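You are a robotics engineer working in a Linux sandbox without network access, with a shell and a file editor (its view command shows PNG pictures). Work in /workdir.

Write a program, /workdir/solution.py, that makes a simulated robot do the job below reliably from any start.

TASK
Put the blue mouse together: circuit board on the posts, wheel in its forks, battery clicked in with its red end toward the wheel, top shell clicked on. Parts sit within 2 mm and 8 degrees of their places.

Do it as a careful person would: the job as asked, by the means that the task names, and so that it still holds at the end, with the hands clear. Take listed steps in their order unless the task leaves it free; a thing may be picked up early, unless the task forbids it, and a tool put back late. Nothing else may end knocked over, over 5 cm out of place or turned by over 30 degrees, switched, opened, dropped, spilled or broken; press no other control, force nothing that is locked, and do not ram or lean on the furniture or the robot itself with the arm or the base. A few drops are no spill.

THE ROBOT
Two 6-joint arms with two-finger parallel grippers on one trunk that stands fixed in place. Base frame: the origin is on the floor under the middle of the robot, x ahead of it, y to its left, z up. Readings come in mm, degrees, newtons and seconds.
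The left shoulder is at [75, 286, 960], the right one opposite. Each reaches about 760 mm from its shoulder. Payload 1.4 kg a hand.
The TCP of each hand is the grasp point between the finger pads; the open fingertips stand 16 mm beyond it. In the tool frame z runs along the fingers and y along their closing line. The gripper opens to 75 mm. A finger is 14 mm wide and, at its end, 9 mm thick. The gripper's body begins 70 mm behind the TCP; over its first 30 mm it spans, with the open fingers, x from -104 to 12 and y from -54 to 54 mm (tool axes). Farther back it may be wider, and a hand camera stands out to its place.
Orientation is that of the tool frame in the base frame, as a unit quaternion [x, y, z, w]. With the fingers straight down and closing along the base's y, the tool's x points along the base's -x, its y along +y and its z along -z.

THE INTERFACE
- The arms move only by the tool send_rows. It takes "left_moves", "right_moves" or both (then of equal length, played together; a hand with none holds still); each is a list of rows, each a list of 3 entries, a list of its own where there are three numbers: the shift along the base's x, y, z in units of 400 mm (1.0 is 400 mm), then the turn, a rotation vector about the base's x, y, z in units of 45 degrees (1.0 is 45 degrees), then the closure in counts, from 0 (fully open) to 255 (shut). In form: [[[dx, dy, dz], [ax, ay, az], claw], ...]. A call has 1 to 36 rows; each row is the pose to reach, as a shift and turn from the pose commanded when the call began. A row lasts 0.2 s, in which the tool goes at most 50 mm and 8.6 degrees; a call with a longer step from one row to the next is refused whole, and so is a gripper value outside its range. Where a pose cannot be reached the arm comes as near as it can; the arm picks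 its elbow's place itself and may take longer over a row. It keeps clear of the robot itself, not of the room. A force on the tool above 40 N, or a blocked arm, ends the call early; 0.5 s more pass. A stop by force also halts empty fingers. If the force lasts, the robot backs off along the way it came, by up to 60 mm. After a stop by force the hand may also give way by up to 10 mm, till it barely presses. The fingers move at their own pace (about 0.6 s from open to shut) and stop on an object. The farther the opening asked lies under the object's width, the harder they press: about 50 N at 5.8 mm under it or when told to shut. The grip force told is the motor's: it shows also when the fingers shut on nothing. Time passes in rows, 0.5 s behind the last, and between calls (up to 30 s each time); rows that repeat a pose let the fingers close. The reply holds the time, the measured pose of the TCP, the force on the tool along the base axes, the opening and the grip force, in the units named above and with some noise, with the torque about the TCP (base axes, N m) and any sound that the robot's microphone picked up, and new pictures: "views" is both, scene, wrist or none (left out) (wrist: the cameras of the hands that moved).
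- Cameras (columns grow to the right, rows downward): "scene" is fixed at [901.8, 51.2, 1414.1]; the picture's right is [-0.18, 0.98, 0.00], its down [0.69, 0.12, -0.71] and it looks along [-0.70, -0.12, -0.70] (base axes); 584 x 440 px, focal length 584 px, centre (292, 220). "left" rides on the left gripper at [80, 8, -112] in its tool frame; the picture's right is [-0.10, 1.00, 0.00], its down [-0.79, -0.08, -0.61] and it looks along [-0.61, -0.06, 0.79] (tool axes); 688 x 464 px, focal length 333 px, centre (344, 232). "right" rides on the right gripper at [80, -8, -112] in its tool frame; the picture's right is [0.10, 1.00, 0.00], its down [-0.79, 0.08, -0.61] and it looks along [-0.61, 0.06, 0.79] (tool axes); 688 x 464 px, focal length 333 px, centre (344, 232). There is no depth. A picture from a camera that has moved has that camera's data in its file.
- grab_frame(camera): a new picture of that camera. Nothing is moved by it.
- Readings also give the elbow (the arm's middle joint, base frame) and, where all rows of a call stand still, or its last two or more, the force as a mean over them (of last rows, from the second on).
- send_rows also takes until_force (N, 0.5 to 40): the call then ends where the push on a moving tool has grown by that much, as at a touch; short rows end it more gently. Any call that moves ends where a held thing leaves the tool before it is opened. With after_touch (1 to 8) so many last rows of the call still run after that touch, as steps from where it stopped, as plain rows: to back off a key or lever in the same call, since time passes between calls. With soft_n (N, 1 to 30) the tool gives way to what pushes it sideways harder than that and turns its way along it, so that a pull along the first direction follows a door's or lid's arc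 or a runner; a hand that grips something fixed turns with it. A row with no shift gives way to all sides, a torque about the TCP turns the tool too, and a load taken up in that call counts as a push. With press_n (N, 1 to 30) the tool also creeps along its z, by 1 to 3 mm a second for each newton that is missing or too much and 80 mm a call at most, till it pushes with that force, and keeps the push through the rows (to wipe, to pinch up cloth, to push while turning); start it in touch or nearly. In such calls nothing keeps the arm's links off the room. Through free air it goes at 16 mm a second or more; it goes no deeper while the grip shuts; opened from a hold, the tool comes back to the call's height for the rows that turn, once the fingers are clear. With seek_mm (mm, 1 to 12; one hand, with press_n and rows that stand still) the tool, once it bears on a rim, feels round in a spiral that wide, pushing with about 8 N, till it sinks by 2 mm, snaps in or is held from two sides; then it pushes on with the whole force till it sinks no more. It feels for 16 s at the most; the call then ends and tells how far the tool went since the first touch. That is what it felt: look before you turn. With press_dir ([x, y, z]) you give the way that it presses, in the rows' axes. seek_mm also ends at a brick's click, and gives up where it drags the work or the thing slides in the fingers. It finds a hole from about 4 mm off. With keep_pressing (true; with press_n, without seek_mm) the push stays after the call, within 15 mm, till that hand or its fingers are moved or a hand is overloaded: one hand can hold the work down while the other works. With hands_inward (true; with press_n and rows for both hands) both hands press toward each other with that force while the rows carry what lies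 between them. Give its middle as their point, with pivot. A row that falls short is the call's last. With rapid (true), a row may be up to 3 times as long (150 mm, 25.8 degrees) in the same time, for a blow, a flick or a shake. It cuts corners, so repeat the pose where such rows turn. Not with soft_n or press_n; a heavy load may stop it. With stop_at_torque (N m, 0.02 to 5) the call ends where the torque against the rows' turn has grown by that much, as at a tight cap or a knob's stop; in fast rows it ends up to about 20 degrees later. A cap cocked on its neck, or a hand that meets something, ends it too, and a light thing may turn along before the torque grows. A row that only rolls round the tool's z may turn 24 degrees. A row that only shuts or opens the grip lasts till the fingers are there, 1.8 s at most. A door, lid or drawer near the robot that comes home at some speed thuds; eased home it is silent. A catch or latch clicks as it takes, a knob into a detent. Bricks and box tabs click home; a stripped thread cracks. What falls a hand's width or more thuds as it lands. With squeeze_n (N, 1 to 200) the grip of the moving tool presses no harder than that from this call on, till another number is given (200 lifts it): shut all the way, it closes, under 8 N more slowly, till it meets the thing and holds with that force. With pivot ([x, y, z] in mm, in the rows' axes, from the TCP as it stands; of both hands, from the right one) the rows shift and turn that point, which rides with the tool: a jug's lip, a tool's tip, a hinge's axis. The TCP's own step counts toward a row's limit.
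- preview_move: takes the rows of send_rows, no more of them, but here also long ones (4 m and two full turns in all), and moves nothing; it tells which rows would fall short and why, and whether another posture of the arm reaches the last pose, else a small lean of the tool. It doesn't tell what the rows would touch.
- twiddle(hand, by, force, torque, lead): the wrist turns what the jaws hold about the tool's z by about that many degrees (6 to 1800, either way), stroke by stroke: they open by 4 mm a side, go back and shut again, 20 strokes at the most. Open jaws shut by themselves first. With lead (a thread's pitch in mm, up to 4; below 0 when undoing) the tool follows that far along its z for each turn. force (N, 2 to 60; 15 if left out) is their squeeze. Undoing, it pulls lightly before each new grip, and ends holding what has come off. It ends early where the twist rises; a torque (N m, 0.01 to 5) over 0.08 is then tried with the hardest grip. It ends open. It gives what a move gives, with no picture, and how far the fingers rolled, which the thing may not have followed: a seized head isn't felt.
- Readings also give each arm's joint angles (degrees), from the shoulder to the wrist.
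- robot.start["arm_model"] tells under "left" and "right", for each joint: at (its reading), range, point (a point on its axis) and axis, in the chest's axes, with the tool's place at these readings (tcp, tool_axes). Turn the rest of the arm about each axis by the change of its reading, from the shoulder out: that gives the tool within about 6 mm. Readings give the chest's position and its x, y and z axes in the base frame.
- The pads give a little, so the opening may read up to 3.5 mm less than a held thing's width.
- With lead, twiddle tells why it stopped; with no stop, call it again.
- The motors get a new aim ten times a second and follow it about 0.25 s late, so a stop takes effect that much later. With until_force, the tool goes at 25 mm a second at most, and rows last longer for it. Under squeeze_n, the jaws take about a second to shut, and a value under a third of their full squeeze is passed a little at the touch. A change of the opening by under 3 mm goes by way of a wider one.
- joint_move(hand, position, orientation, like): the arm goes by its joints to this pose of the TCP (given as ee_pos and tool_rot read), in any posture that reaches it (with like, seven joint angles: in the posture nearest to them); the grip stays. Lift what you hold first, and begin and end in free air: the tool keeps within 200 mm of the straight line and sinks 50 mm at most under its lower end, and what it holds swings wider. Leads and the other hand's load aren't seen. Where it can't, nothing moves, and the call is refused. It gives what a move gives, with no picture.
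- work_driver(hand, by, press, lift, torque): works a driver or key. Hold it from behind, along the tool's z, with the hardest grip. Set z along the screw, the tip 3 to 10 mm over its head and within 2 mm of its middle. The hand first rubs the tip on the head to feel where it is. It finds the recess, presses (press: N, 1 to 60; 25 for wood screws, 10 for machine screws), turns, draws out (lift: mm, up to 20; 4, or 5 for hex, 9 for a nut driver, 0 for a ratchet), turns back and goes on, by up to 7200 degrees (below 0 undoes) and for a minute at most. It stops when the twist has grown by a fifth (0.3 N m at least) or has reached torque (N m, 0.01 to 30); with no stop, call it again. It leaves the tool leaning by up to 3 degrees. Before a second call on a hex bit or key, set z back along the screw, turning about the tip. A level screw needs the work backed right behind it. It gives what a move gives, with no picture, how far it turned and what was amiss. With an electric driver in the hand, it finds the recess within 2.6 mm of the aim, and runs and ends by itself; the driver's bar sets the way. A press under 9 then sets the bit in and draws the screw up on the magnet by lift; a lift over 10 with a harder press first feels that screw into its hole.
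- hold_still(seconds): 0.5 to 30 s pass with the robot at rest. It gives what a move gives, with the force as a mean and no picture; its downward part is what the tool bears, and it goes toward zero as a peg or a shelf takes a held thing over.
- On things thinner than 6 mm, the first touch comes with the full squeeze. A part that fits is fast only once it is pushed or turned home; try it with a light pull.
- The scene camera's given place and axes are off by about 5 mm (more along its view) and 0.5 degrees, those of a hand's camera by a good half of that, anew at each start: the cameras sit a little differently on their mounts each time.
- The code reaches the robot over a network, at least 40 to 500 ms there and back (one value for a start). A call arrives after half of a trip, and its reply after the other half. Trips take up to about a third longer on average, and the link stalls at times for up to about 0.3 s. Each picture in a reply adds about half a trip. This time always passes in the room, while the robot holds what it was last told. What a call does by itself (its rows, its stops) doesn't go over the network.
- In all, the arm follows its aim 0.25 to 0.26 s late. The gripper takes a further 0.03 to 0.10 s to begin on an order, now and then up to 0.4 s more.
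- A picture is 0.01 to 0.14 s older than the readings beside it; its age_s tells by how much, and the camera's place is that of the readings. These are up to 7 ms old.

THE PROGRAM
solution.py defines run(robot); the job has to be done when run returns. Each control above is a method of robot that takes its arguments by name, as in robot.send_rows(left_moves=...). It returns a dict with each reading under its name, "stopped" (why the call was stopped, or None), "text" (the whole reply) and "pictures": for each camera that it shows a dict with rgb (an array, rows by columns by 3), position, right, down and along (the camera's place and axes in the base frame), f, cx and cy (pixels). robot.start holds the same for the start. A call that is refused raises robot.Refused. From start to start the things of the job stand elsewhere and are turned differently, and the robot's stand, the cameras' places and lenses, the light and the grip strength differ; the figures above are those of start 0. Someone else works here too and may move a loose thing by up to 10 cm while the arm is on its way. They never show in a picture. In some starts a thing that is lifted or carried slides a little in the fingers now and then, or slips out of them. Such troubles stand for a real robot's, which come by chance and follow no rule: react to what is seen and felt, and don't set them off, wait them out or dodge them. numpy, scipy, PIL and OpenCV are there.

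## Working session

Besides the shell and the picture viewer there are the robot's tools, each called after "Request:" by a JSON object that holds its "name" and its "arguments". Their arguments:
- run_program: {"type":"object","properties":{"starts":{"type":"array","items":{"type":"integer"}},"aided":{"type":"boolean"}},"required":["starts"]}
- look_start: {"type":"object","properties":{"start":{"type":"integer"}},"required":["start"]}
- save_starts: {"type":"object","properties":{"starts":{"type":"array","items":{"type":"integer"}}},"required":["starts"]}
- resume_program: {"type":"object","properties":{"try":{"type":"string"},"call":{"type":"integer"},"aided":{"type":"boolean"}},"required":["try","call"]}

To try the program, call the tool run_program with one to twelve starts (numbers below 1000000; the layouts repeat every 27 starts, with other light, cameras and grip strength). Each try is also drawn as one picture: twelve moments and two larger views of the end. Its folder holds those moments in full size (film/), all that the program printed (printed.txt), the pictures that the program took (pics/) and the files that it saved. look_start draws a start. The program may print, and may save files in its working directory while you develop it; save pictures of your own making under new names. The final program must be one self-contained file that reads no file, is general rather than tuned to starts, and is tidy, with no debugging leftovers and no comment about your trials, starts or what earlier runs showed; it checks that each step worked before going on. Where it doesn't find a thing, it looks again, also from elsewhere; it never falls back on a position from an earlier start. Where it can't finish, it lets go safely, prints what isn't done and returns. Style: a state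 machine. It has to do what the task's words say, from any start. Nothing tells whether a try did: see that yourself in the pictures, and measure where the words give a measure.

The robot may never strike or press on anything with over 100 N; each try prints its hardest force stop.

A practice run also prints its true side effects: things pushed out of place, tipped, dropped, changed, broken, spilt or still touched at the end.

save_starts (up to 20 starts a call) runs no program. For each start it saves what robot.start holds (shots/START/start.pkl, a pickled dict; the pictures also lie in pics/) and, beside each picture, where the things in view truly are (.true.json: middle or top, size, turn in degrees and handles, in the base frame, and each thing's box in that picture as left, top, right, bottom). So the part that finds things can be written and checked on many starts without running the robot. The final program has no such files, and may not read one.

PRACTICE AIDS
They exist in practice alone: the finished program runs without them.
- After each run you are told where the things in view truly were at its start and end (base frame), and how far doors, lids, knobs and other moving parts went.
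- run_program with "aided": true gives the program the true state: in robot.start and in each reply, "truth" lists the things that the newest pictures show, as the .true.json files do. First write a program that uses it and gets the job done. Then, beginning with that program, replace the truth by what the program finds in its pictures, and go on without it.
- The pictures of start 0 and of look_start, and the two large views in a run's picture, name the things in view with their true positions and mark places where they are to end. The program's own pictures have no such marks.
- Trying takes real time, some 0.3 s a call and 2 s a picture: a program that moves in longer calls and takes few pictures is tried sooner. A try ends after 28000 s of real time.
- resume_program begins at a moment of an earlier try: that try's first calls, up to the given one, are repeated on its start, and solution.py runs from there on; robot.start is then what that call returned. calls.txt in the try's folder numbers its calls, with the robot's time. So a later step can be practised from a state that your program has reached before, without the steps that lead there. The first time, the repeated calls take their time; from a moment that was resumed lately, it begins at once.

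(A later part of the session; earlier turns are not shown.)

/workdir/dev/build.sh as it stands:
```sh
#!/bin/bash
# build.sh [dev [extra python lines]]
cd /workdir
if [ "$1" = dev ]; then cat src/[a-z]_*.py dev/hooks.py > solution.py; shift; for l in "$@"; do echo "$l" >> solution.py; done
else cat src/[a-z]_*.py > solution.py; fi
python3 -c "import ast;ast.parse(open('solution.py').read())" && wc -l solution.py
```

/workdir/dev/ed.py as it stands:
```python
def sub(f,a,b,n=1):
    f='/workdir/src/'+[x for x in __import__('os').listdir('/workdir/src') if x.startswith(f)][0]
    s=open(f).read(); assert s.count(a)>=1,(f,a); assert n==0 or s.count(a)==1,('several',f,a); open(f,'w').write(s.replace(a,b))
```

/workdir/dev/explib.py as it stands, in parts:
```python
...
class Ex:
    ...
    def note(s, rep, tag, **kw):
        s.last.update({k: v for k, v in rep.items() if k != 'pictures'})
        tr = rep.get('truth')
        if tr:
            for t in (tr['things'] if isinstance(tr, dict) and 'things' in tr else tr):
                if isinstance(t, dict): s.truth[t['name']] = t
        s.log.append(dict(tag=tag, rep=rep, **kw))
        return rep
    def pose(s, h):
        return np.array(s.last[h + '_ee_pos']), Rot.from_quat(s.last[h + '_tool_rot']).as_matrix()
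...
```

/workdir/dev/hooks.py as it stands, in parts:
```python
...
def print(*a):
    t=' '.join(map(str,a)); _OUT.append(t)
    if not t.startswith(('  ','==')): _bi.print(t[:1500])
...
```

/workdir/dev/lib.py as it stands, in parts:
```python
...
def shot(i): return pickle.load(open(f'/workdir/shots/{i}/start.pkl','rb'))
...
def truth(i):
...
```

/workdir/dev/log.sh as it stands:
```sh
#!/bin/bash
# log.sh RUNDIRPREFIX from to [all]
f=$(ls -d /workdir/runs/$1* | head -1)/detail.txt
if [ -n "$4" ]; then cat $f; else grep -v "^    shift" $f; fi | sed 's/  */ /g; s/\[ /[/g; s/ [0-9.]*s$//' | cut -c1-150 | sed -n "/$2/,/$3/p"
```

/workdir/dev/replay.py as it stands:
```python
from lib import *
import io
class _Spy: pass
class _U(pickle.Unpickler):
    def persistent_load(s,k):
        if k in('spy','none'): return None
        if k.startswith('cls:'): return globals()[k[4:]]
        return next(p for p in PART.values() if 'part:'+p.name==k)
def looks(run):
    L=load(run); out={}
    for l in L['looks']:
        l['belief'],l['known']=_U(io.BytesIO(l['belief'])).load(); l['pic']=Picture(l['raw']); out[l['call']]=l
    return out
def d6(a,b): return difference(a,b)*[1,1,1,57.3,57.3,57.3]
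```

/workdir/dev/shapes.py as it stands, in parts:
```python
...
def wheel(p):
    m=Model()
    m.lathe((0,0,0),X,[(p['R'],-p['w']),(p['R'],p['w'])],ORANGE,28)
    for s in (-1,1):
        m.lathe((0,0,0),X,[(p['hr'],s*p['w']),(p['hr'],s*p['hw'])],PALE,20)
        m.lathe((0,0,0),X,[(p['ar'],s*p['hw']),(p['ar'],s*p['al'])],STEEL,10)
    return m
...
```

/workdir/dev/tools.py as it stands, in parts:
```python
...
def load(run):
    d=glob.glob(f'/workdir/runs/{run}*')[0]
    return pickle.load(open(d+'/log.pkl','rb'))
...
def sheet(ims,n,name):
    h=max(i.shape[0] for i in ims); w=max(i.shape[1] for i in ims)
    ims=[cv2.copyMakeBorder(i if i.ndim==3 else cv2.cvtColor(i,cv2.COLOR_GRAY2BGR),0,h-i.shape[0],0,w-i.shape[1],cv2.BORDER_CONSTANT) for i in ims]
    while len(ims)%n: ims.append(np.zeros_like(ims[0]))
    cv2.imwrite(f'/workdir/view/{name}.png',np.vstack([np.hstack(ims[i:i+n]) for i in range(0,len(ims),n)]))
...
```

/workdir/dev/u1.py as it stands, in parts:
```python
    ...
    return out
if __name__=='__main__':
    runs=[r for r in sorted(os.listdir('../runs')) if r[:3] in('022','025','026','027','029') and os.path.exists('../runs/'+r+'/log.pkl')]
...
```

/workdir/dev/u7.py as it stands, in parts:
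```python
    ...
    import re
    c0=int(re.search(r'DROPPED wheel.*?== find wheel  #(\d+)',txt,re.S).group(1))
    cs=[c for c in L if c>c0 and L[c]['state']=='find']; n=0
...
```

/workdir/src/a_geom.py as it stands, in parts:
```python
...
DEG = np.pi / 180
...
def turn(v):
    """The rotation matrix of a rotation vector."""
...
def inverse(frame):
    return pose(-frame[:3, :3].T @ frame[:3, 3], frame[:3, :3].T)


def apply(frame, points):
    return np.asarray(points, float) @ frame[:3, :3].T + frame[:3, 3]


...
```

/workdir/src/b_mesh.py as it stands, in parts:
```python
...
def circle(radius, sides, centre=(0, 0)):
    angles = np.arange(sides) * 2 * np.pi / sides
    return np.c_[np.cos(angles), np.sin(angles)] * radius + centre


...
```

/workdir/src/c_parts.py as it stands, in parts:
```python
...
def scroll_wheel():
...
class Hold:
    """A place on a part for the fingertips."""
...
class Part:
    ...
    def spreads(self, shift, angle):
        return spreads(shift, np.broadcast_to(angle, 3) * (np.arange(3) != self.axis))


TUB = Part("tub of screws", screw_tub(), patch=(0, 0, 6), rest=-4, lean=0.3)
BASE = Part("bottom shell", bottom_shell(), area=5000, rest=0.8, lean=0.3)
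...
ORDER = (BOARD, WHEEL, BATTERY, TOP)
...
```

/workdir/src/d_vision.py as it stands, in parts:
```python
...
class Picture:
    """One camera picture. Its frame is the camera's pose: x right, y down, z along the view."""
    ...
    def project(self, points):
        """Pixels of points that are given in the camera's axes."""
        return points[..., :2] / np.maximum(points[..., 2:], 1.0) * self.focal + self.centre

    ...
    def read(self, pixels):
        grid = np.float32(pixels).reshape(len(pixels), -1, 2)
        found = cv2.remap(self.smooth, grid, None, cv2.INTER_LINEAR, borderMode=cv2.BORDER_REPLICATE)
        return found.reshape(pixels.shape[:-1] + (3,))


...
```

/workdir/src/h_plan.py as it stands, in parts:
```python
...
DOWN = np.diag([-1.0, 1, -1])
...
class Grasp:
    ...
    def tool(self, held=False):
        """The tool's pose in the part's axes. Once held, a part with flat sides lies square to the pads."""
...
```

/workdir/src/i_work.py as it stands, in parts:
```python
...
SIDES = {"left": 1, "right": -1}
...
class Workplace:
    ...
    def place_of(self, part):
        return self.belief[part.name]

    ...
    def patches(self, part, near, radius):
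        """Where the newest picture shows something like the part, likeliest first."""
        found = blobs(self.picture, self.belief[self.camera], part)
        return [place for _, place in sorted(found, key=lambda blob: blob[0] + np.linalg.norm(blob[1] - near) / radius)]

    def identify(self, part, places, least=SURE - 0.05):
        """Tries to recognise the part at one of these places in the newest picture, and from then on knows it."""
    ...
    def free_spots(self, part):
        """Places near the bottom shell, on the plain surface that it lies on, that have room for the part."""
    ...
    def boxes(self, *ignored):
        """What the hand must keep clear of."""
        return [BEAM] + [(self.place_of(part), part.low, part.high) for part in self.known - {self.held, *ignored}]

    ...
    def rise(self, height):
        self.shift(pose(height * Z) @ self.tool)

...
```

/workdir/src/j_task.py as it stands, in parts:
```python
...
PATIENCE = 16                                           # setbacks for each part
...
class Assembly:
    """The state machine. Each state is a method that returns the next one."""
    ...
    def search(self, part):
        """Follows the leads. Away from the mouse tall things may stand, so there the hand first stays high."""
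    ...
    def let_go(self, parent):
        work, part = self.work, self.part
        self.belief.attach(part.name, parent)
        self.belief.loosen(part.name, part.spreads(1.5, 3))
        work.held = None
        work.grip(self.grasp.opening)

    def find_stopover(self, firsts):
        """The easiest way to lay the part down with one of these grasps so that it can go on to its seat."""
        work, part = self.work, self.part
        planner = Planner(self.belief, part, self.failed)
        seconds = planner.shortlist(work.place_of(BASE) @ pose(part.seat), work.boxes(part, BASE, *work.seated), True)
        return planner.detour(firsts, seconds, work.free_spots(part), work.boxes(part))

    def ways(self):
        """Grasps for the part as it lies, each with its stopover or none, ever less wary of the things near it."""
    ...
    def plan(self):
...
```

```bash
cd /workdir; dev/log.sh 031_start54 'DROPPED battery' '== pick top' | grep -v "look #\|tub of\|grip #" | head -80
```

```text
DROPPED battery f=0.91 [6.8 -19.6 49.8] 0.1
Setback with the battery: dropped on purpose.
== recover battery #160 t=250 cpu=28
== choose battery #161 t=252 cpu=28
== find battery #161 t=252 cpu=28
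 travel #162 right [380.4 -33.7 877.7] miss [-1.3 -0.1 1.2] q [42. 46. 65. 67. 91. -3.] F [-0.8 -1. -0. ]
 recognise battery [390.7 -38. 771. ] 0.76 n115 [373.2 -52.9 783.3]
 battery ok *0.75 s0.1 d0.6 n124 [15.3 -0.4 4.4 -10.1 0.5 -3.9]
 bottom shell ok *0.70 s1.1 d0.7 n1068 [378.8 -26. 770.5]
 top shell ok *1.00 s0.7 d0.3 n319 [135.2 -1.4 -8.7 0.1 0.5 -0.5]
== plan battery #163 t=254 cpu=29
== reach battery #163 t=254 cpu=30 ('right', (0, 0, -3.2), 0, False, -1, -5, 0, '')
 travel #165 right [372.7 -53.6 846. ] miss [-0.8 -2.4 -3.4] q [41. 48. 69. 66. 91. -4.] F [0.2 0.6 0.6]
 bottom shell ok *0.68 s1.6 d1.1 n855 [378.7 -26.4 770.7]
 battery ok *0.73 s0.2 d0.6 n124 [15.4 -0. 3.7 -9.9 0.4 -3.8]
 battery ok *0.75 s1.0 d0.8 n139 [15.4 -0.1 3.8 -9.8 0.4 -3.8]
 battery ok *0.72 s0.3 d0.3 n154 [15.4 -0. 3.7 -9.8 0.4 -3.8]
== pick battery #173 t=268 cpu=30
 battery ok *0.65 s1.8 d1.6 n122 [15.4 -2.7 33. -12.5 0.6 -1.9]
== carry battery #176 t=271 cpu=30
 travel #177 right [360.5 -44.3 836.1] miss [-0.9 2.1 2.9] q [43. 36. 91. 44. 91. -4.] F [0.5 0. -0.4]
 battery ok *0.73 s1.5 d0.9 n116 [2.5 -2. 42.6 -0.9 -0.2 -0.7]
 bottom shell ok 0.18 s5.2 d10.0 n617 | *0.84 s4.8 d15.7 n593 | 0.42 s4.3 d15.4 n578 [376.2 -12.7 770.9]
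== align battery #178 t=274 cpu=34
 battery ok *0.77 s0.9 d0.6 n118 [0.9 -1.1 29.1 0.1 0.2 -0. ]
 bottom shell ok *0.72 s1.5 d1.4 n650 [377. -12.6 770.7]
 battery ok *0.68 s0.6 d0.2 n117 [0.4 -0.8 18.4 0.4 0.3 -0.1]
 bottom shell ok *0.66 s1.4 d0.8 n676 [377.3 -12.7 770.5]
== insert battery #189 t=290 cpu=34
 exert #197 5 went [-0.4 0.3 -1.6] lead [-5.2 -6.4 -10.5] F [0.8 0.7 4.3] op 13.0 gap 4.6
 exert #198 7 went [-0. -0.1 -2.8] lead [-7.9 -8.6 -14.1] F [1.5 1.2 5.6] op 13.0 gap 1.8
 #199 heard: snap
 exert #199 9 went [-0.2 -0.2 -2. ] lead [-10.5 -11.6 -19.5] F [-0.1 0.3 7.8] op 13.0 gap -0.2
 exert #200 0 went [-0.2 -0. 1.7] lead [0.2 0. -1.7] F [-0.8 -1. -0.8] op 13.0 gap 1.5
 exert #201 0 went [0.3 -0.4 0.1] lead [-0.3 0.4 -0.1] F [0.5 0.8 -0.4] op 13.0 gap 1.6
== release battery #201 t=308 cpu=34
== inspect battery #204 t=312 cpu=34
 bottom shell ok *0.60 s2.5 d2.3 n1152 [376.7 -14. 770.1]
 wheel ok *0.75 s1.9 d0.9 n77 [1.2 -0.1 0.6 0.3 0.6 0.5]
 circuit board ok *0.81 s2.7 d0.8 n266 [0.6 0.1 -0. 0. 0.7 -0.6]
== choose battery #205 t=312 cpu=35
== find top shell #205 t=312 cpu=35
 travel #206 right [454.1 -131.5 882.3] miss [1.1 0.3 -2.9] q [26. 37. 76. 54. 91. -2.] F [-1.8 -0.9 -0.2]
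 recognise top shell [461.5 -136.2 778. ] 1.01 n266 [472. -127.4 768.8]
 top shell ok *1.01 s0.3 d1.0 n266 [146. 23.1 -7.9 0.1 -0.3 12.9]
 bottom shell ok *0.66 s3.2 d5.3 n1008 [374.7 -16.5 769.9]
== plan top shell #207 t=316 cpu=35
== reach top shell #207 t=316 cpu=35 ('right', (0, 0, 2.5), 0, False, -1, 0, 0, '')
 travel #209 right [468.5 -127.2 834.7] miss [-0.7 0.3 -2.1] q [27. 54. 59. 64. 91. -21.] F [1.9 0.6 0.4]
 bottom shell ok *0.67 s1.4 d1.4 n1180 [373.8 -17.1 770. ]
 top shell ok *0.91 s0.8 d0.5 n362 [142.4 26.2 -7.4 0.3 -0.2 12.8]
 top shell ok *0.84 s0.6 d0.6 n352 [142.3 26.2 -7.5 0.2 -0.2 12.8]
 top shell ok *0.78 s2.0 d1.0 n371 [142.3 26.2 -7.5 0.2 -0.1 12.8]
== pick top shell #218 t=330 cpu=36
```

```bash
cd /workdir/dev; python3 - <<'EOF'
from replay import *
L=load('031_start62')
for c,name,k,r in L['log']:
    if c in (104,105,106): print(c,name,r.get('right_ee_pos'),r.get('right_tool_rot'),r.get('right_elbow'),r.get('right_joint angles'),r.get('left_ee_pos'),r.get('left_elbow'))
EOF
grep -l "other arm" ../runs/*/detail.txt; grep -h "out of reach" ../runs/*/detail.txt | sed 's/.*(row [0-9]*: //; s/;.*//' | sort | uniq -c; ls ../runs/031_start62/film
```

```text
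104 grab_frame None None None None None None
105 send_rows [361.7, 116.1, 851.2] [0.971, -0.221, 0.093, 0.013] [176.3, -79.6, 1091.1] [62.3, 60.5, 0.0, 45.5, 72.7, 100.7, -92.1] [261.2, 309.0, 975.4] [47.4, 299.4, 1223.5]
106 send_rows [361.6, 116.0, 850.9] [0.971, -0.222, 0.092, 0.014] [176.3, -79.6, 1091.1] [62.3, 60.5, 0.0, 45.5, 72.8, 100.7, -92.1] [261.2, 309.0, 975.4] [47.4, 299.4, 1223.5]
../runs/027_start59/detail.txt
../runs/031_start62/detail.txt
      7 the arm would meet the other arm
00_0s.png
01_23s.png
02_33s.png
03_52s.png
04_70s.png
05_89s.png
06_105s.png
07_127s.png
08_153s.png
09_184s.png
10_206s.png
11_232s.png
```

View /workdir/runs/031_start62/film.png

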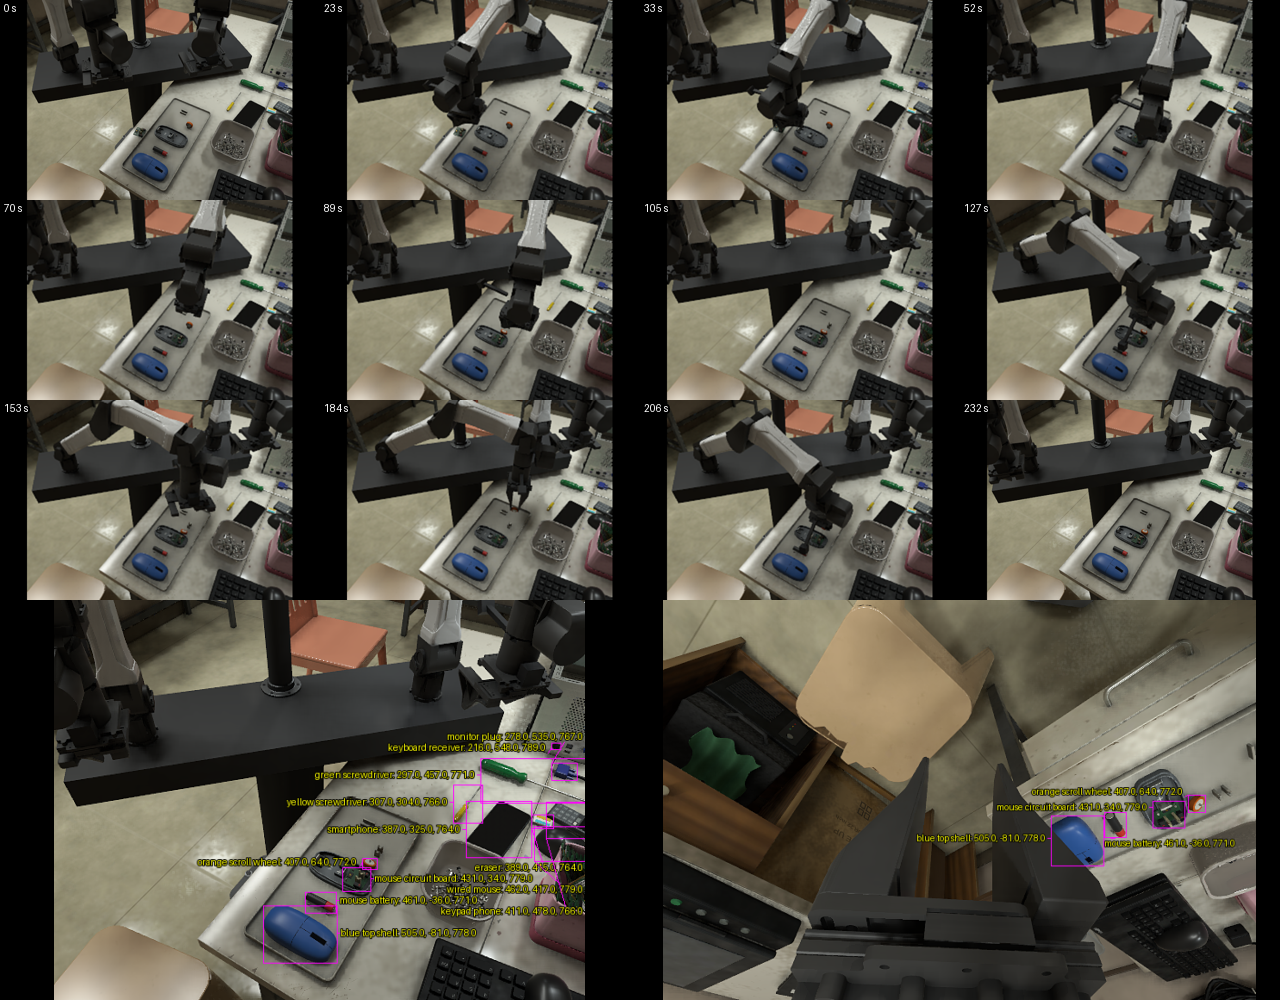

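```bash
cd /workdir/dev; python3 - <<'EOF'
from replay import *
ims=[]
for i in range(27):
    T=truth(i); print(i,T['base'][:2,3].round(),T['board'][:2,3].round(),end=' | ')
for i in (0,12):
    s=shot(i); pic=Picture(s['pictures']['scene']); im=cv2.resize((255*(pic.rgb[:,:,::-1]/255.)**.75).astype(np.uint8)[:260,300:],None,fx=2.4,fy=2.4)
    for x in range(50,351,100):
        for y in range(350,651,100):
            u=(pic.project(apply(inverse(pic.frame),(x,y,760)))-(300,0))*2.4
            cv2.circle(im,tuple(u.astype(int)),3,(0,255,255),-1); cv2.putText(im,'%d,%d'%(x,y),tuple(u.astype(int)),0,.4,(0,255,255))
    ims.append(im)
sheet(ims,2,'a')
EOF
```

```text
0 [375. -21.] [544. -49.] | 1 [481. -56.] [459.  96.] | 2 [446. 121.] [482. 229.] | 3 [446.  50.] [303.  67.] | 4 [446. 121.] [256. 174.] | 5 [340.  15.] [235. 188.] | 6 [446. -21.] [294. -12.] | 7 [380. 250.] [449. 336.] | 8 [411.  15.] [362. -86.] | 9 [411.  15.] [ 378. -103.] | 10 [446. 121.] [360.  66.] | 11 [380. 250.] [256. 269.] | 12 [446. -21.] [ 420. -148.] | 13 [446. -21.] [312. -16.] | 14 [481. -56.] [345.  80.] | 15 [375.  50.] [285.  63.] | 16 [411.  15.] [310.  29.] | 17 [411.  85.] [335. 260.] | 18 [481.  85.] [376.  88.] | 19 [340.  15.] [230. 164.] | 20 [411.  15.] [342. 159.] | 21 [446.  50.] [265. 168.] | 22 [481. 156.] [425. 272.] | 23 [481. -56.] [317.  84.] | 24 [375. -21.] [253. 133.] | 25 [411.  15.] [275.  64.] | 26 [481. -56.] [366.  82.] | 
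```

View /workdir/view/a.png

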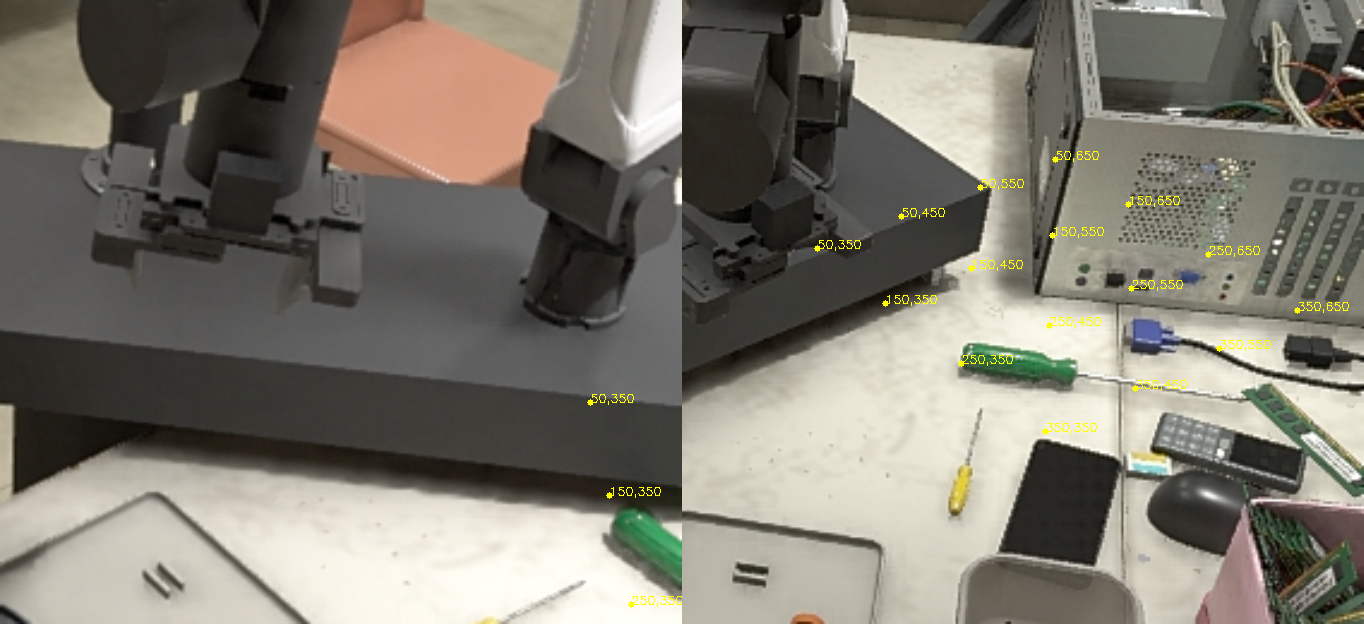

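```bash
cd /workdir/dev && cat > /tmp/e2.py <<'EOF'
from ed import sub
sub('i', 'pose((250, 310 * SIDES[self.side], 980), DOWN)', 'pose((220, 370 * SIDES[self.side], 1020), DOWN)')
sub('c', '''WHEEL = Part("wheel", scroll_wheel(), (20, 11, 0.5), 250, rest=13, axis=0, seat=(0, 34, 20.4), entry=14,
             holds=(Hold((0, 0, 6), 8.2, 16, 2.5),
                    Hold((0, 0, 0), 24.2, 10, 2.5, across=1, pitches=range(-45, 26, 10), leans=(0,), spare=True)))
''', '''TOPPLED = 63 * DEG      # the wheel's slant when it has fallen over; by its tread it can be stood up again
TREAD = Hold((0, 0, 0), 24.2, 10, 3, across=1, pitches=(0, -25, 25, -45), leans=(0,), spare=True)
WHEEL = Part("wheel", scroll_wheel(), (20, 11, 0.5), 250, rest=13, axis=0, seat=(0, 34, 20.4), entry=14,
             holds=(Hold((0, 0, 6), 8.2, 16, 2.5), TREAD,
                    *(dataclasses.replace(TREAD, pitches=(-65, -85, 65, 85), leans=(lean,), cost=abs(lean) / 30)
                      for lean in (0, -30, 30, -55, 55))))
''')
sub('h', '''        return (self.pitch / 18) ** 2 + (self.lean / 5) ** 2 + self.hold.cost + 0.5 * (self.facing > 0)
''', '''        slant = 1 if self.hold.spare else (self.pitch / 18) ** 2 + (self.lean / 5) ** 2
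        return slant + self.hold.cost + 0.5 * (self.facing > 0)
''')
sub('h', '''        if gap < 0 or heights.min() < -5:
''', '''        if gap < 0 or heights.min() < -6 or abs(tool[2, 1]) > 0.55:
''')
sub('h', '''        return sorted(best.values(), key=lambda choice: choice[0])[:4]

    def detour(self, firsts, seconds, spots, boxes):
        """The easiest way with a change of grasp at one of these spots: its cost, first grasp and stopover."""
        best = np.inf, None, None
        for spot, yaw in itertools.product(spots, np.arange(0, 360, 20) * DEG):
            frame = pose(spot, turn(yaw * Z))
''', '''        ranked = sorted(best.values(), key=lambda choice: choice[0])
        return ranked[:4] + [choice for choice in ranked[4:] if choice[1].hold is TREAD]

    def detour(self, firsts, seconds, spots, boxes, slants=(0,)):
        """The easiest way with a change of grasp at one of these spots: its cost, first grasp and stopover."""
        best = np.inf, None, None
        for spot, yaw, slant in itertools.product(spots, np.arange(0, 360, 20) * DEG, slants):
            frame = pose(spot, turn(yaw * Z) @ turn(slant * Y))
''')
sub('j', '''        return planner.detour(firsts, seconds, work.free_spots(part), work.boxes(part))
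''', '''        spots, boxes = work.free_spots(part), work.boxes(part)
        cost, grasp, stopover = planner.detour(firsts, seconds, spots, boxes)
        if part is WHEEL and not grasp:                         # it is first moved to where it can be stood up
            seconds = [(0, grasp) for grasp in planner.grasps if grasp.hold is TREAD]
            return planner.detour(firsts, seconds, spots, boxes, (-TOPPLED, TOPPLED))
        return cost, grasp, stopover
''')
sub('j', '''        for around in (work.boxes(part), around_seat, work.boxes(BASE, *ORDER)):
''', '''        tight = [(frame, low + 5, high - 5) for frame, low, high in work.boxes(part)]
        for around in (work.boxes(part), tight, around_seat, work.boxes(BASE, *ORDER)):
''')
sub('j', '''            if not work.spot(part, 0, part.spreads(5, 5)) and not again:
''', '''            if not work.spot(part, 0, part.spreads(5, 5)) and not again and (gap == high or not grasp.hold.spare):
''')
sub('j', '''            stopover = self.find_stopover([(0, self.grasp)])[2]
''', '''            stopover = self.find_stopover([(0, self.grasp)])[2] if self.stopover is None else None
''')
EOF
PYTHONPATH=. python3 /tmp/e2.py; cat > u9.py <<'EOF'
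from u1 import *
import re,time
class R:
    def __init__(s,start): s.start=start
def job(a):
    run,c=a; out=[]
    L=load(run); start=L['start']; LL=looks(run); l=LL[min(k for k in LL if k>c)]
    m=Assembly(R(start)); w=m.work; w.belief=m.belief=l['belief']; w.arms=w.belief.arms
    w.known={p for p in (TUB,BASE,*ORDER) if p.name in l['known']}; w.seated=tuple(p for p in ORDER if p.name in l['seated']); m.part=WHEEL
    w.picture,w.camera,w.side=l['pic'],l['camera'],l['camera'].split()[0]; w.fallen.add(WHEEL); w.known.discard(WHEEL)
    w.identify(WHEEL,w.patches(WHEEL,m.home,60)[:1])
    rel=inverse(w.place_of(BASE))@w.place_of(WHEEL); out.append('%s %s up %s'%(run,rel[:3,3],rel[:3,2]))
    for k in range(4):
        t=time.time()
        try: m.plan()
        except Trouble as e: out.append('   '+str(e)); break
        g=m.grasp; so=None if m.stopover is None else inverse(w.place_of(BASE))@m.stopover
        out.append('   %s hold%d f%d p%d l%d'%(g.side,WHEEL.holds.index(g.hold),g.facing,g.pitch,g.lean)+('' if so is None else ' -> %s up %s'%(so[:2,3].round(),so[:3,2]))+' %.1fs'%(time.time()-t))
        m.missed.append(g.hold)
    return '\n'.join(out)
if __name__=='__main__':
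    A=[]
    for run in sorted(os.listdir('../runs')):
        if run[:3] in('027','031') and os.path.exists('../runs/%s/log.pkl'%run):
            x=re.search(r'DROPPED wheel.*?== find wheel  #(\d+)',open('../runs/'+run+'/detail.txt').read(),re.S)
            if x: A.append((run,int(x.group(1))))
    with Pool(4) as p: print('\n'.join(p.map(job,A)))
EOF
python3 u9.py
```

```text
031_start54 [-47.39 -13.03  12.74] up [-0.01  0.    1.  ]
   right hold0 f-1 p-5 l-4 0.4s
   right hold1 f-1 p0 l0 -> [-74. -32.] up [0. 0. 1.] 1.6s
   left hold0 f-1 p0 l-4 1.5s
   left hold1 f1 p-45 l0 -> [-74. -32.] up [0. 0. 1.] 6.1s
031_start57 [-45.04  -2.58   7.53] up [0.52 0.75 0.41]
   right hold5 f-1 p85 l-55 -> [-74. -34.] up [0.89 0.08 0.45] 5.6s
   right hold3 f1 p-85 l-30 -> [-74. -34.] up [-0.24  0.86  0.46] 10.7s
   left hold6 f-1 p65 l55 -> [-74. -34.] up [-0.07 -0.89  0.45] 9.5s
   left hold2 f1 p-65 l0 -> [-74. -34.] up [-0.24  0.86  0.46] 12.9s
031_start59 [-47.54  36.21   8.91] up [ 0.01 -0.01  1.  ]
   left hold0 f-1 p5 l-8 0.6s
   right hold1 f-1 p0 l0 -> [-76. -36.] up [-0.   -0.01  1.  ] 2.3s
   right hold0 f-1 p-5 l-8 3.3s
   left hold1 f1 p-45 l0 -> [-76. -36.] up [-0.   -0.01  1.  ] 3.9s
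031_start62 [-33.59  28.37   6.44] up [ 0.88 -0.08  0.47]
   right hold2 f-1 p65 l0 -> [-76. -36.] up [ 0.51 -0.73  0.45] 10.3s
   right hold1 f1 p-45 l0 -> [-110.  -50.] up [0. 0. 1.] 10.8s
   left hold2 f1 p-65 l0 -> [-76. -36.] up [-0.23  0.86  0.45] 14.2s
   right hold1 f-1 p25 l0 -> [-76. -36.] up [0. 0. 1.] 8.3s
031_start64 [-65.74  29.98  19.2 ] up [0.99 0.1  0.01]
   left hold2 f1 p-85 l0 -> [-74. -34.] up [-0.23  0.86  0.46] 5.8s
   left hold5 f-1 p85 l-55 -> [-74. -34.] up [-0.23  0.86  0.46] 6.1s
   left hold6 f1 p-85 l55 -> [-74. -34.] up [-0.23  0.86  0.46] 6.4s
   left hold3 f1 p-85 l-30 -> [-74. -34.] up [-0.23  0.86  0.46] 5.8s
031_start66 [-76.26  67.94   8.05] up [-0.52 -0.75  0.41]
   left hold1 f1 p25 l0 -> [-108.  -48.] up [-0. -0.  1.] 2.3s
   right hold1 f1 p25 l0 -> [-108.  -48.] up [-0. -0.  1.] 9.6s
   left hold1 f1 p25 l0 -> [-108.  -48.] up [-0. -0.  1.] 10.1s
   right hold1 f1 p25 l0 -> [-108.  -48.] up [-0. -0.  1.] 6.1s
```

```bash
cd /workdir/dev && cat > /tmp/e3.py <<'EOF'
from ed import sub
sub('j', '''        cost, grasp, stopover = planner.detour(firsts, seconds, spots, boxes)
        if part is WHEEL and not grasp:                         # it is first moved to where it can be stood up
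            seconds = [(0, grasp) for grasp in planner.grasps if grasp.hold is TREAD]
            return planner.detour(firsts, seconds, spots, boxes, (-TOPPLED, TOPPLED))
        return cost, grasp, stopover
''', '''        ways = [planner.detour(firsts, seconds, spots, boxes)]
        if part is WHEEL and ways[0][0] > 10:                   # it may first be moved to where it can be stood up
            seconds = [(6, grasp) for grasp in planner.grasps if grasp.hold is TREAD]
            ways.append(planner.detour(firsts, seconds, spots, boxes, (-TOPPLED, TOPPLED)))
        return min(ways, key=lambda way: way[0])
''')
sub('j', '''        if part is None:
            return self.finish
''', '''        if part is None or self.setbacks[part] > PATIENCE:
            return self.finish
''')
sub('j', '''        self.let_go("bench")
        work.rise(35)
        return self.choose
''', '''        self.let_go("bench")
        work.rise(35)
        self.setbacks[self.part] += 1
        return self.choose
''')
EOF
PYTHONPATH=. python3 /tmp/e3.py; python3 u9.py | tail -20; cd ..;  dev/build.sh dev "DROP=('wheel','battery')" "PATIENCE=10"
```

```text
031_start59 [-47.54  36.21   8.91] up [ 0.01 -0.01  1.  ]
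   left hold0 f-1 p5 l-8 0.5s
   right hold1 f-1 p0 l0 -> [-76. -36.] up [-0.   -0.01  1.  ] 1.8s
   right hold0 f-1 p-5 l-8 2.8s
   left hold1 f1 p-45 l0 -> [-76. -36.] up [-0.   -0.01  1.  ] 4.4s
031_start62 [-33.59  28.37   6.44] up [ 0.88 -0.08  0.47]
   right hold2 f-1 p65 l0 -> [-76. -36.] up [ 0.51 -0.73  0.45] 9.9s
   right hold1 f1 p-45 l0 -> [-110.  -50.] up [0. 0. 1.] 10.2s
   left hold2 f1 p-65 l0 -> [-76. -36.] up [-0.23  0.86  0.45] 13.5s
   right hold1 f-1 p25 l0 -> [-76. -36.] up [0. 0. 1.] 7.3s
031_start64 [-65.74  29.98  19.2 ] up [0.99 0.1  0.01]
   left hold2 f1 p-85 l0 -> [-74. -34.] up [-0.23  0.86  0.46] 6.1s
   left hold5 f-1 p85 l-55 -> [-74. -34.] up [-0.23  0.86  0.46] 5.6s
   left hold6 f1 p-85 l55 -> [-74. -34.] up [-0.23  0.86  0.46] 6.0s
   left hold3 f1 p-85 l-30 -> [-74. -34.] up [-0.23  0.86  0.46] 5.2s
031_start66 [-76.26  67.94   8.05] up [-0.52 -0.75  0.41]
   left hold1 f1 p25 l0 -> [-108.  -48.] up [-0. -0.  1.] 2.6s
   right hold1 f1 p25 l0 -> [-108.  -48.] up [-0. -0.  1.] 8.5s
   left hold3 f-1 p-65 l-30 -> [-70. -30.] up [-0.09 -0.89  0.45] 4.1s
   left hold6 f1 p65 l55 -> [-70. -30.] up [ 0.21 -0.87  0.45] 5.4s
2018 solution.py
```

Request:
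{"name": "run_program", "arguments": {"starts": [57,62,64,66]}}

```text
start 57: the program ran to its end; ended at 576 s after 322 calls; force stops 0; side effects: none; picture: runs/032_start57/film.png
truly, at the start (base frame, mm): mouse circuit board middle [303.0, 67.0, 778.0], turned 133.0 degrees; orange scroll wheel middle [421.0, 124.0, 777.0], turned -45.0 degrees; mouse battery middle [496.0, -1.0, 771.0], turned -45.0 degrees; blue top shell middle [541.0, -46.0, 778.0], turned -45.0 degrees; yellow screwdriver middle [342.0, 340.0, 766.0], turned 129.0 degrees; mouse bottom shell middle [445.0, 50.0, 772.0], turned -45.0 degrees; shallow service tray middle [449.0, 46.0, 770.0], turned -45.0 degrees; 8 mm case screw middle [488.0, 228.0, 769.0], turned -135.0 degrees; 6 mm case screw middle [500.0, 206.0, 767.0], turned -145.0 degrees; 6 mm case screw middle [488.0, 247.0, 767.0], turned 114.0 degrees; 6 mm case screw middle [503.0, 223.0, 767.0], turned -123.0 degrees; 8 mm case screw middle [513.0, 189.0, 767.0], turned 60.0 degrees; 8 mm case screw middle [517.0, 194.0, 767.0], turned -108.0 degrees; 8 mm case screw middle [515.0, 204.0, 768.0], turned 166.0 degrees; 8 mm case screw middle [517.0, 215.0, 772.0], turned 153.0 degrees; 6 mm case screw middle [501.0, 248.0, 767.0], turned 51.0 degrees
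truly, at the end (base frame, mm): mouse circuit board middle [463.0, 67.0, 779.0], turned -45.0 degrees; orange scroll wheel middle [467.0, 72.0, 785.0], turned 135.0 degrees; mouse battery middle [427.0, 31.0, 775.0], turned -45.0 degrees; blue top shell middle [443.0, 47.0, 786.0], turned -45.0 degrees; green screwdriver middle [333.0, 492.0, 771.0], turned 43.0 degrees; yellow screwdriver middle [342.0, 340.0, 766.0], turned 129.0 degrees; smartphone middle [422.0, 360.0, 764.0], turned -55.0 degrees; eraser middle [424.0, 450.0, 764.0], turned -43.0 degrees; keypad phone middle [447.0, 514.0, 766.0], turned -58.0 degrees; wired mouse middle [497.0, 452.0, 779.0], turned -57.0 degrees; 6 mm case screw middle [488.0, 247.0, 767.0], turned 114.0 degrees; 8 mm case screw middle [488.0, 228.0, 769.0], turned -135.0 degrees; 6 mm case screw middle [501.0, 248.0, 767.0], turned 51.0 degrees; memory stick middle [574.0, 380.0, 823.0], turned -130.0 degrees; 6 mm case screw middle [516.0, 253.0, 767.0], turned -83.0 degrees; 6 mm case screw middle [503.0, 223.0, 767.0], turned -123.0 degrees
truly, parts that move: bench drawer slides from 0 (shut) to 300 (open) mm: 0 at the start, 0 to 0 on the way, 0 at the end
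Setback with the circuit board: it has stopped 5 mm above its seat.
DROPPED wheel f=0.82 [-14.5  35.6  60.4] 0.0
Setback with the wheel: dropped on purpose.
DROPPED battery f=0.27 [49.7 -9.4 40.9] 0.1
Setback with the battery: dropped on purpose.
The mouse is put together.
END calls 322 t=576 cpu=41

start 62: the program ran to its end; ended at 571 s after 347 calls; force stops 0; side effects: none; picture: runs/032_start62/film.png
truly, at the start (base frame, mm): mouse circuit board middle [362.0, -86.0, 769.0], turned -36.0 degrees; orange scroll wheel middle [386.0, 89.0, 777.0], turned -45.0 degrees; mouse battery middle [461.0, -36.0, 771.0], turned -45.0 degrees; blue top shell middle [506.0, -81.0, 778.0], turned -45.0 degrees; mouse bottom shell middle [410.0, 14.0, 772.0], turned -45.0 degrees; shallow service tray middle [414.0, 11.0, 770.0], turned -45.0 degrees; yellow screwdriver middle [307.0, 304.0, 766.0], turned 129.0 degrees; 6 mm case screw middle [469.0, 198.0, 768.0], turned 48.0 degrees; 8 mm case screw middle [491.0, 176.0, 773.0], turned -108.0 degrees; 6 mm case screw middle [466.0, 212.0, 767.0], turned 51.0 degrees; screw tub middle [499.0, 191.0, 787.0], turned -45.0 degrees; 6 mm case screw middle [487.0, 192.0, 767.0], turned 164.0 degrees; 6 mm case screw middle [485.0, 204.0, 767.0], turned 91.0 degrees; 8 mm case screw middle [491.0, 187.0, 770.0], turned 55.0 degrees; 6 mm case screw middle [481.0, 217.0, 767.0], turned -83.0 degrees; 8 mm case screw middle [502.0, 186.0, 773.0], turned 155.0 degrees
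truly, at the end (base frame, mm): mouse circuit board middle [429.0, 33.0, 779.0], turned -47.0 degrees; orange scroll wheel middle [433.0, 37.0, 785.0], turned 133.0 degrees; mouse battery middle [392.0, -2.0, 775.0], turned -48.0 degrees; blue top shell middle [408.0, 13.0, 786.0], turned -48.0 degrees; green screwdriver middle [297.0, 457.0, 771.0], turned 43.0 degrees; yellow screwdriver middle [307.0, 304.0, 766.0], turned 129.0 degrees; keyboard receiver middle [216.0, 548.0, 789.0], turned 138.0 degrees; eraser middle [389.0, 415.0, 764.0], turned -43.0 degrees; smartphone middle [387.0, 325.0, 764.0], turned -55.0 degrees; monitor plug middle [278.0, 535.0, 767.0], turned 34.0 degrees; keypad phone middle [411.0, 478.0, 766.0], turned -58.0 degrees; wired mouse middle [462.0, 417.0, 779.0], turned -57.0 degrees; memory stick middle [538.0, 345.0, 823.0], turned -130.0 degrees; memory stick middle [432.0, 552.0, 762.0], turned -101.0 degrees; processor cooler middle [153.0, 660.0, 802.0], turned -42.0 degrees; memory stick middle [551.0, 346.0, 820.0], turned 51.0 degrees
truly, parts that move: bench drawer slides from 0 (shut) to 300 (open) mm: 0 at the start, 0 to 0 on the way, 0 at the end
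Setback with the circuit board: it has stopped 6 mm above its seat.
DROPPED wheel f=0.85 [-10.1  32.9  62.8] 0.2
Setback with the wheel: dropped on purpose.
DROPPED battery f=0.36 [ 47.  -10.9  40. ] 0.2
Setback with the battery: dropped on purpose.
The mouse is put together.
END calls 347 t=571 cpu=38

start 64: the program ran to its end; ended at 1152 s after 536 calls; force stops 0; side effects: none; picture: runs/032_start64/film.png
truly, at the start (base frame, mm): mouse circuit board middle [360.0, 66.0, 775.0], turned -50.0 degrees; orange scroll wheel middle [421.0, 195.0, 777.0], turned -45.0 degrees; mouse battery middle [496.0, 70.0, 771.0], turned -45.0 degrees; blue top shell middle [541.0, 25.0, 778.0], turned -45.0 degrees; mouse bottom shell middle [445.0, 120.0, 772.0], turned -45.0 degrees; shallow service tray middle [449.0, 117.0, 770.0], turned -45.0 degrees; 8 mm case screw middle [488.0, 299.0, 769.0], turned -135.0 degrees; 6 mm case screw middle [500.0, 277.0, 767.0], turned -145.0 degrees; yellow screwdriver middle [342.0, 410.0, 766.0], turned 129.0 degrees; 8 mm case screw middle [513.0, 259.0, 767.0], turned 60.0 degrees; 6 mm case screw middle [503.0, 293.0, 767.0], turned -123.0 degrees; 6 mm case screw middle [489.0, 318.0, 767.0], turned 114.0 degrees; 8 mm case screw middle [517.0, 264.0, 767.0], turned -108.0 degrees; 8 mm case screw middle [515.0, 275.0, 768.0], turned 166.0 degrees; 8 mm case screw middle [517.0, 286.0, 772.0], turned 153.0 degrees; 8 mm case screw middle [526.0, 281.0, 773.0], turned -108.0 degrees
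truly, at the end (base frame, mm): mouse circuit board middle [475.0, 134.0, 779.0], turned -46.0 degrees; orange scroll wheel middle [479.0, 138.0, 785.0], turned 134.0 degrees; mouse battery middle [439.0, 98.0, 775.0], turned 143.0 degrees; blue top shell middle [455.0, 114.0, 786.0], turned -45.0 degrees; yellow screwdriver middle [342.0, 410.0, 766.0], turned 129.0 degrees; green screwdriver middle [333.0, 563.0, 771.0], turned 43.0 degrees; smartphone middle [422.0, 431.0, 764.0], turned -55.0 degrees; 6 mm case screw middle [489.0, 318.0, 767.0], turned 114.0 degrees; 8 mm case screw middle [488.0, 299.0, 769.0], turned -135.0 degrees; 6 mm case screw middle [501.0, 318.0, 767.0], turned 51.0 degrees; 6 mm case screw middle [503.0, 293.0, 767.0], turned -123.0 degrees; 6 mm case screw middle [509.0, 305.0, 767.0], turned 2.0 degrees; 6 mm case screw middle [500.0, 277.0, 767.0], turned -145.0 degrees; 6 mm case screw middle [516.0, 323.0, 767.0], turned -83.0 degrees; 6 mm case screw middle [523.0, 350.0, 767.0], turned 36.0 degrees; 8 mm case screw middle [517.0, 286.0, 772.0], turned 153.0 degrees
truly, parts that move: bench drawer slides from 0 (shut) to 300 (open) mm: 0 at the start, 0 to 0 on the way, 0 at the end
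DROPPED wheel f=0.83 [-14.2  34.8  62.7] 0.1
Setback with the wheel: dropped on purpose.
Setback with the wheel: something is in the fingers' way.
Setback with the wheel: something is in the fingers' way.
Setback with the wheel: something is in the fingers' way.
Setback with the wheel: something is in the fingers' way.
Setback with the wheel: something is in the fingers' way.
Setback with the wheel: something is in the fingers' way.
Setback with the wheel: something is in the fingers' way.
DROPPED battery f=0.01 [66.3  0.4 32.6] 0.0
Setback with the battery: dropped on purpose.
Setback with the battery: the battery was not found.
Setback with the battery: something is in the fingers' way.
Setback with the battery: it is not seen where it lay.
Setback with the battery: something is in the fingers' way.
Setback with the top shell: there was no room for a finger beside it.
Setback with the top shell: there was no room for a finger beside it.
The mouse is put together.
END calls 536 t=1152 cpu=148

start 66: the program ran to its end; ended at 276 s after 115 calls; force stops 0; side effects: none; picture: runs/032_start66/film.png
truly, at the start (base frame, mm): mouse circuit board middle [420.0, -148.0, 769.0], turned -89.0 degrees; orange scroll wheel middle [421.0, 53.0, 777.0], turned -45.0 degrees; mouse battery middle [496.0, -72.0, 771.0], turned -45.0 degrees; blue top shell middle [541.0, -117.0, 778.0], turned -45.0 degrees; mouse bottom shell middle [445.0, -21.0, 772.0], turned -45.0 degrees; yellow screwdriver middle [342.0, 269.0, 766.0], turned 129.0 degrees; shallow service tray middle [449.0, -25.0, 770.0], turned -45.0 degrees; 8 mm case screw middle [488.0, 157.0, 769.0], turned -135.0 degrees; 6 mm case screw middle [500.0, 136.0, 767.0], turned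 -145.0 degrees; 6 mm case screw middle [489.0, 177.0, 767.0], turned 114.0 degrees; 6 mm case screw middle [497.0, 167.0, 767.0], turned 163.0 degrees; 6 mm case screw middle [503.0, 152.0, 767.0], turned -123.0 degrees; 8 mm case screw middle [513.0, 118.0, 767.0], turned 60.0 degrees; 6 mm case screw middle [506.0, 145.0, 767.0], turned 129.0 degrees; 8 mm case screw middle [517.0, 123.0, 767.0], turned -108.0 degrees; 8 mm case screw middle [515.0, 133.0, 768.0], turned 166.0 degrees
truly, at the end (base frame, mm): mouse circuit board middle [464.0, -2.0, 779.0], turned -45.0 degrees; orange scroll wheel middle [448.0, 51.0, 772.0], turned 44.0 degrees; mouse battery middle [496.0, -72.0, 771.0], turned -45.0 degrees; blue top shell middle [541.0, -117.0, 778.0], turned -45.0 degrees; green screwdriver middle [333.0, 421.0, 771.0], turned 43.0 degrees; yellow screwdriver middle [342.0, 269.0, 766.0], turned 129.0 degrees; smartphone middle [422.0, 289.0, 764.0], turned -55.0 degrees; 6 mm case screw middle [489.0, 177.0, 767.0], turned 114.0 degrees; 8 mm case screw middle [488.0, 157.0, 769.0], turned -135.0 degrees; 6 mm case screw middle [501.0, 177.0, 767.0], turned 51.0 degrees; 6 mm case screw middle [497.0, 167.0, 767.0], turned 163.0 degrees; 6 mm case screw middle [504.0, 162.0, 768.0], turned 48.0 degrees; 6 mm case screw middle [509.0, 164.0, 767.0], turned 2.0 degrees; 6 mm case screw middle [503.0, 152.0, 767.0], turned -123.0 degrees; 6 mm case screw middle [506.0, 145.0, 767.0], turned 129.0 degrees; 6 mm case screw middle [500.0, 136.0, 767.0], turned -145.0 degrees
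truly, parts that move: bench drawer slides from 0 (shut) to 300 (open) mm: 0 at the start, 0 to 0 on the way, 0 at the end
Setback with the wheel: the arm fell short of a pose.
DROPPED wheel f=0.54 [-31.7  34.6  55.1] 0.0
Setback with the wheel: dropped on purpose.
Setback with the wheel: the arm fell short of a pose.
Setback with the wheel: the arm fell short of a pose.
Setback with the wheel: the arm fell short of a pose.
Setback with the wheel: the arm fell short of a pose.
Setback with the wheel: the arm fell short of a pose.
Setback with the wheel: the arm fell short of a pose.
Setback with the wheel: the arm fell short of a pose.
Setback with the wheel: the arm fell short of a pose.
Setback with the wheel: the arm fell short of a pose.
Setback with the wheel: the arm fell short of a pose.
Setback with the wheel: the arm fell short of a pose.
Setback with the wheel: the arm fell short of a pose.
Not done: wheel, battery, top shell.
END calls 115 t=276 cpu=49
```

```bash
cd /workdir; grep -B6 -A8 -m1 "out of reach" runs/032_start66/detail.txt | cut -c1-260; grep "out of reach" runs/032_start66/detail.txt | cut -c1-220 | head -5; grep -n "^== reach\|Setback\|== set_down" runs/032_start64/detail.txt | cut -c1-130
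```

```text
      recognise wheel [417.   50.3 777. ] 0.67 n83 [418.5  51.5 775.9] 0.2s
      wheel         ok  *0.67 s0.2 d0.8 n81 [-69.3  -0.9  -7.4   0.2  -0.3  -0.4] 0.1s
      bottom shell  ok  *0.76 s2.1 d3.2 n873 [445.8 -20.5 761.8] 0.3s
      battery       ok  *0.82 s1.4 d1.3 n97 [71.5 23.1 -2.6 -0.7  0.1 -0.7] 0.0s
== plan wheel  #45 t=73 cpu=8
== reach wheel  #45 t=73 cpu=8 ('left', (0, 0, 6), 0, False, 1, 5, 0, '')
      #46 right hand out of reach, approached as far as the arm can: row 23 (row 23: joint 4 at its end (1 is at the shoulder); short by 3.0 mm and 2.0 degrees)
Setback with the wheel: the arm fell short of a pose.
== recover wheel  #46 t=79 cpu=8
    grip #47 24.2 -> 24.1 0.1 F [-0.3  0.1 -0.5]
== choose wheel  #47 t=81 cpu=8
== find wheel  #47 t=81 cpu=8
    travel #49 right [407.5  41.2 873.6] miss [ 0.9 -0.4 -1.7] q [42. 56. 45. 72. 87.  3.] F [0.3 0.8 0.4]
    look #50 right camera fingers *0.82 s0.6 d0.2 n253
      recognise wheel [421.2  54.3 777. ] 0.73 n89 [421.3  54.1 778.1] 0.2s
      #46 right hand out of reach, approached as far as the arm can: row 23 (row 23: joint 4 at its end (1 is at the shoulder); short by 3.0 mm and 2.0 degrees)
      #72 right hand out of reach, approached as far as the arm can: row 23 (row 23: joint 4 at its end (1 is at the shoulder); short by 3.0 mm and 2.0 degrees)
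      #77 right hand out of reach, approached as far as the arm can: row 25 (row 25: joint 4 at its end (1 is at the shoulder); short by 3.0 mm and 1.0 degrees)
      #82 right hand out of reach, approached as far as the arm can: row 24 (row 24: joint 4 at its end (1 is at the shoulder); short by 3.0 mm and 1.0 degrees)
      #87 right hand out of reach, approached as far as the arm can: row 25 (row 25: joint 4 at its end (1 is at the shoulder); short by 4.0 mm and 1.0 degrees)
32:== reach circuit board  #7 t=17 cpu=6 ('left', (0, 6, 10.8), 0, False, -1, 0, 0, '')
98:== reach wheel  #46 t=86 cpu=9 ('left', (0, 0, 6), 0, False, -1, 0, 0, '')
125:Setback with the wheel: dropped on purpose.
138:== reach wheel  #66 t=123 cpu=18 ('left', (0, 0, 0), 1, True, -1, 65, 55, 'stopover')
154:Setback with the wheel: something is in the fingers' way.
169:== reach wheel  #81 t=160 cpu=26 ('right', (0, 0, 0), 1, True, -1, 85, -55, 'stopover')
187:Setback with the wheel: something is in the fingers' way.
201:== reach wheel  #100 t=214 cpu=37 ('left', (0, 0, 0), 1, True, 1, -65, 0, 'stopover')
215:Setback with the wheel: something is in the fingers' way.
228:== reach wheel  #113 t=248 cpu=48 ('left', (0, 0, 0), 1, True, -1, 65, 30, 'stopover')
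243:Setback with the wheel: something is in the fingers' way.
257:== reach wheel  #127 t=286 cpu=59 ('left', (0, 0, 0), 1, True, 1, -85, -30, 'stopover')
272:Setback with the wheel: something is in the fingers' way.
287:== reach wheel  #140 t=318 cpu=72 ('left', (0, 0, 0), 1, True, 1, -65, 55, 'stopover')
301:Setback with the wheel: something is in the fingers' way.
315:== reach wheel  #154 t=358 cpu=82 ('left', (0, 0, 0), 1, True, 1, -65, 0, 'stopover')
329:Setback with the wheel: something is in the fingers' way.
343:== reach wheel  #167 t=392 cpu=93 ('left', (0, 0, 0), 1, True, -1, 65, 30, 'stopover')
366:== set_down wheel  #183 t=435 cpu=94
392:== reach wheel  #199 t=463 cpu=97 ('left', (0, 0, 0), 1, True, -1, -45, 0, 'stopover')
413:== set_down wheel  #212 t=494 cpu=98
440:== reach wheel  #229 t=524 cpu=99 ('left', (0, 0, 6), 0, False, -1, 0, 0, '')
509:== reach battery  #271 t=597 cpu=104 ('left', (0, 0, -3.2), 0, False, -1, -5, -4, '')
535:Setback with the battery: dropped on purpose.
567:Setback with the battery: the battery was not found.
586:== reach battery  #316 t=698 cpu=116 ('left', (0, 0, -3.2), 0, False, 1, 0, -4, '')
600:Setback with the battery: something is in the fingers' way.
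612:== reach battery  #330 t=731 cpu=122 ('right', (0, 0, -3.2), 0, False, -1, -25, 0, '')
623:Setback with the battery: it is not seen where it lay.
637:== reach battery  #343 t=773 cpu=128 ('left', (0, 0, -3.2), 0, False, -1, -20, -4, '')
652:Setback with the battery: something is in the fingers' way.
664:== reach battery  #356 t=802 cpu=134 ('left', (0, 0, 0), 1, True, 1, -15, 0, 'stopover')
685:== set_down battery  #370 t=832 cpu=135
709:== reach battery  #384 t=856 cpu=136 ('left', (0, 0, -3.2), 0, False, -1, 0, 0, '')
777:== reach top shell  #425 t=926 cpu=140 ('right', (0, 0, 2.5), 0, False, -1, -30, 0, '')
809:Setback with the top shell: there was no room for a finger beside it.
821:== reach top shell  #454 t=989 cpu=143 ('right', (0, 0, 2.5), 0, False, -1, -30, 0, '')
847:Setback with the top shell: there was no room for a finger beside it.
859:== reach top shell  #479 t=1040 cpu=145 ('right', (0, 0, 2.5), 0, False, -1, -30, 0, '')
```

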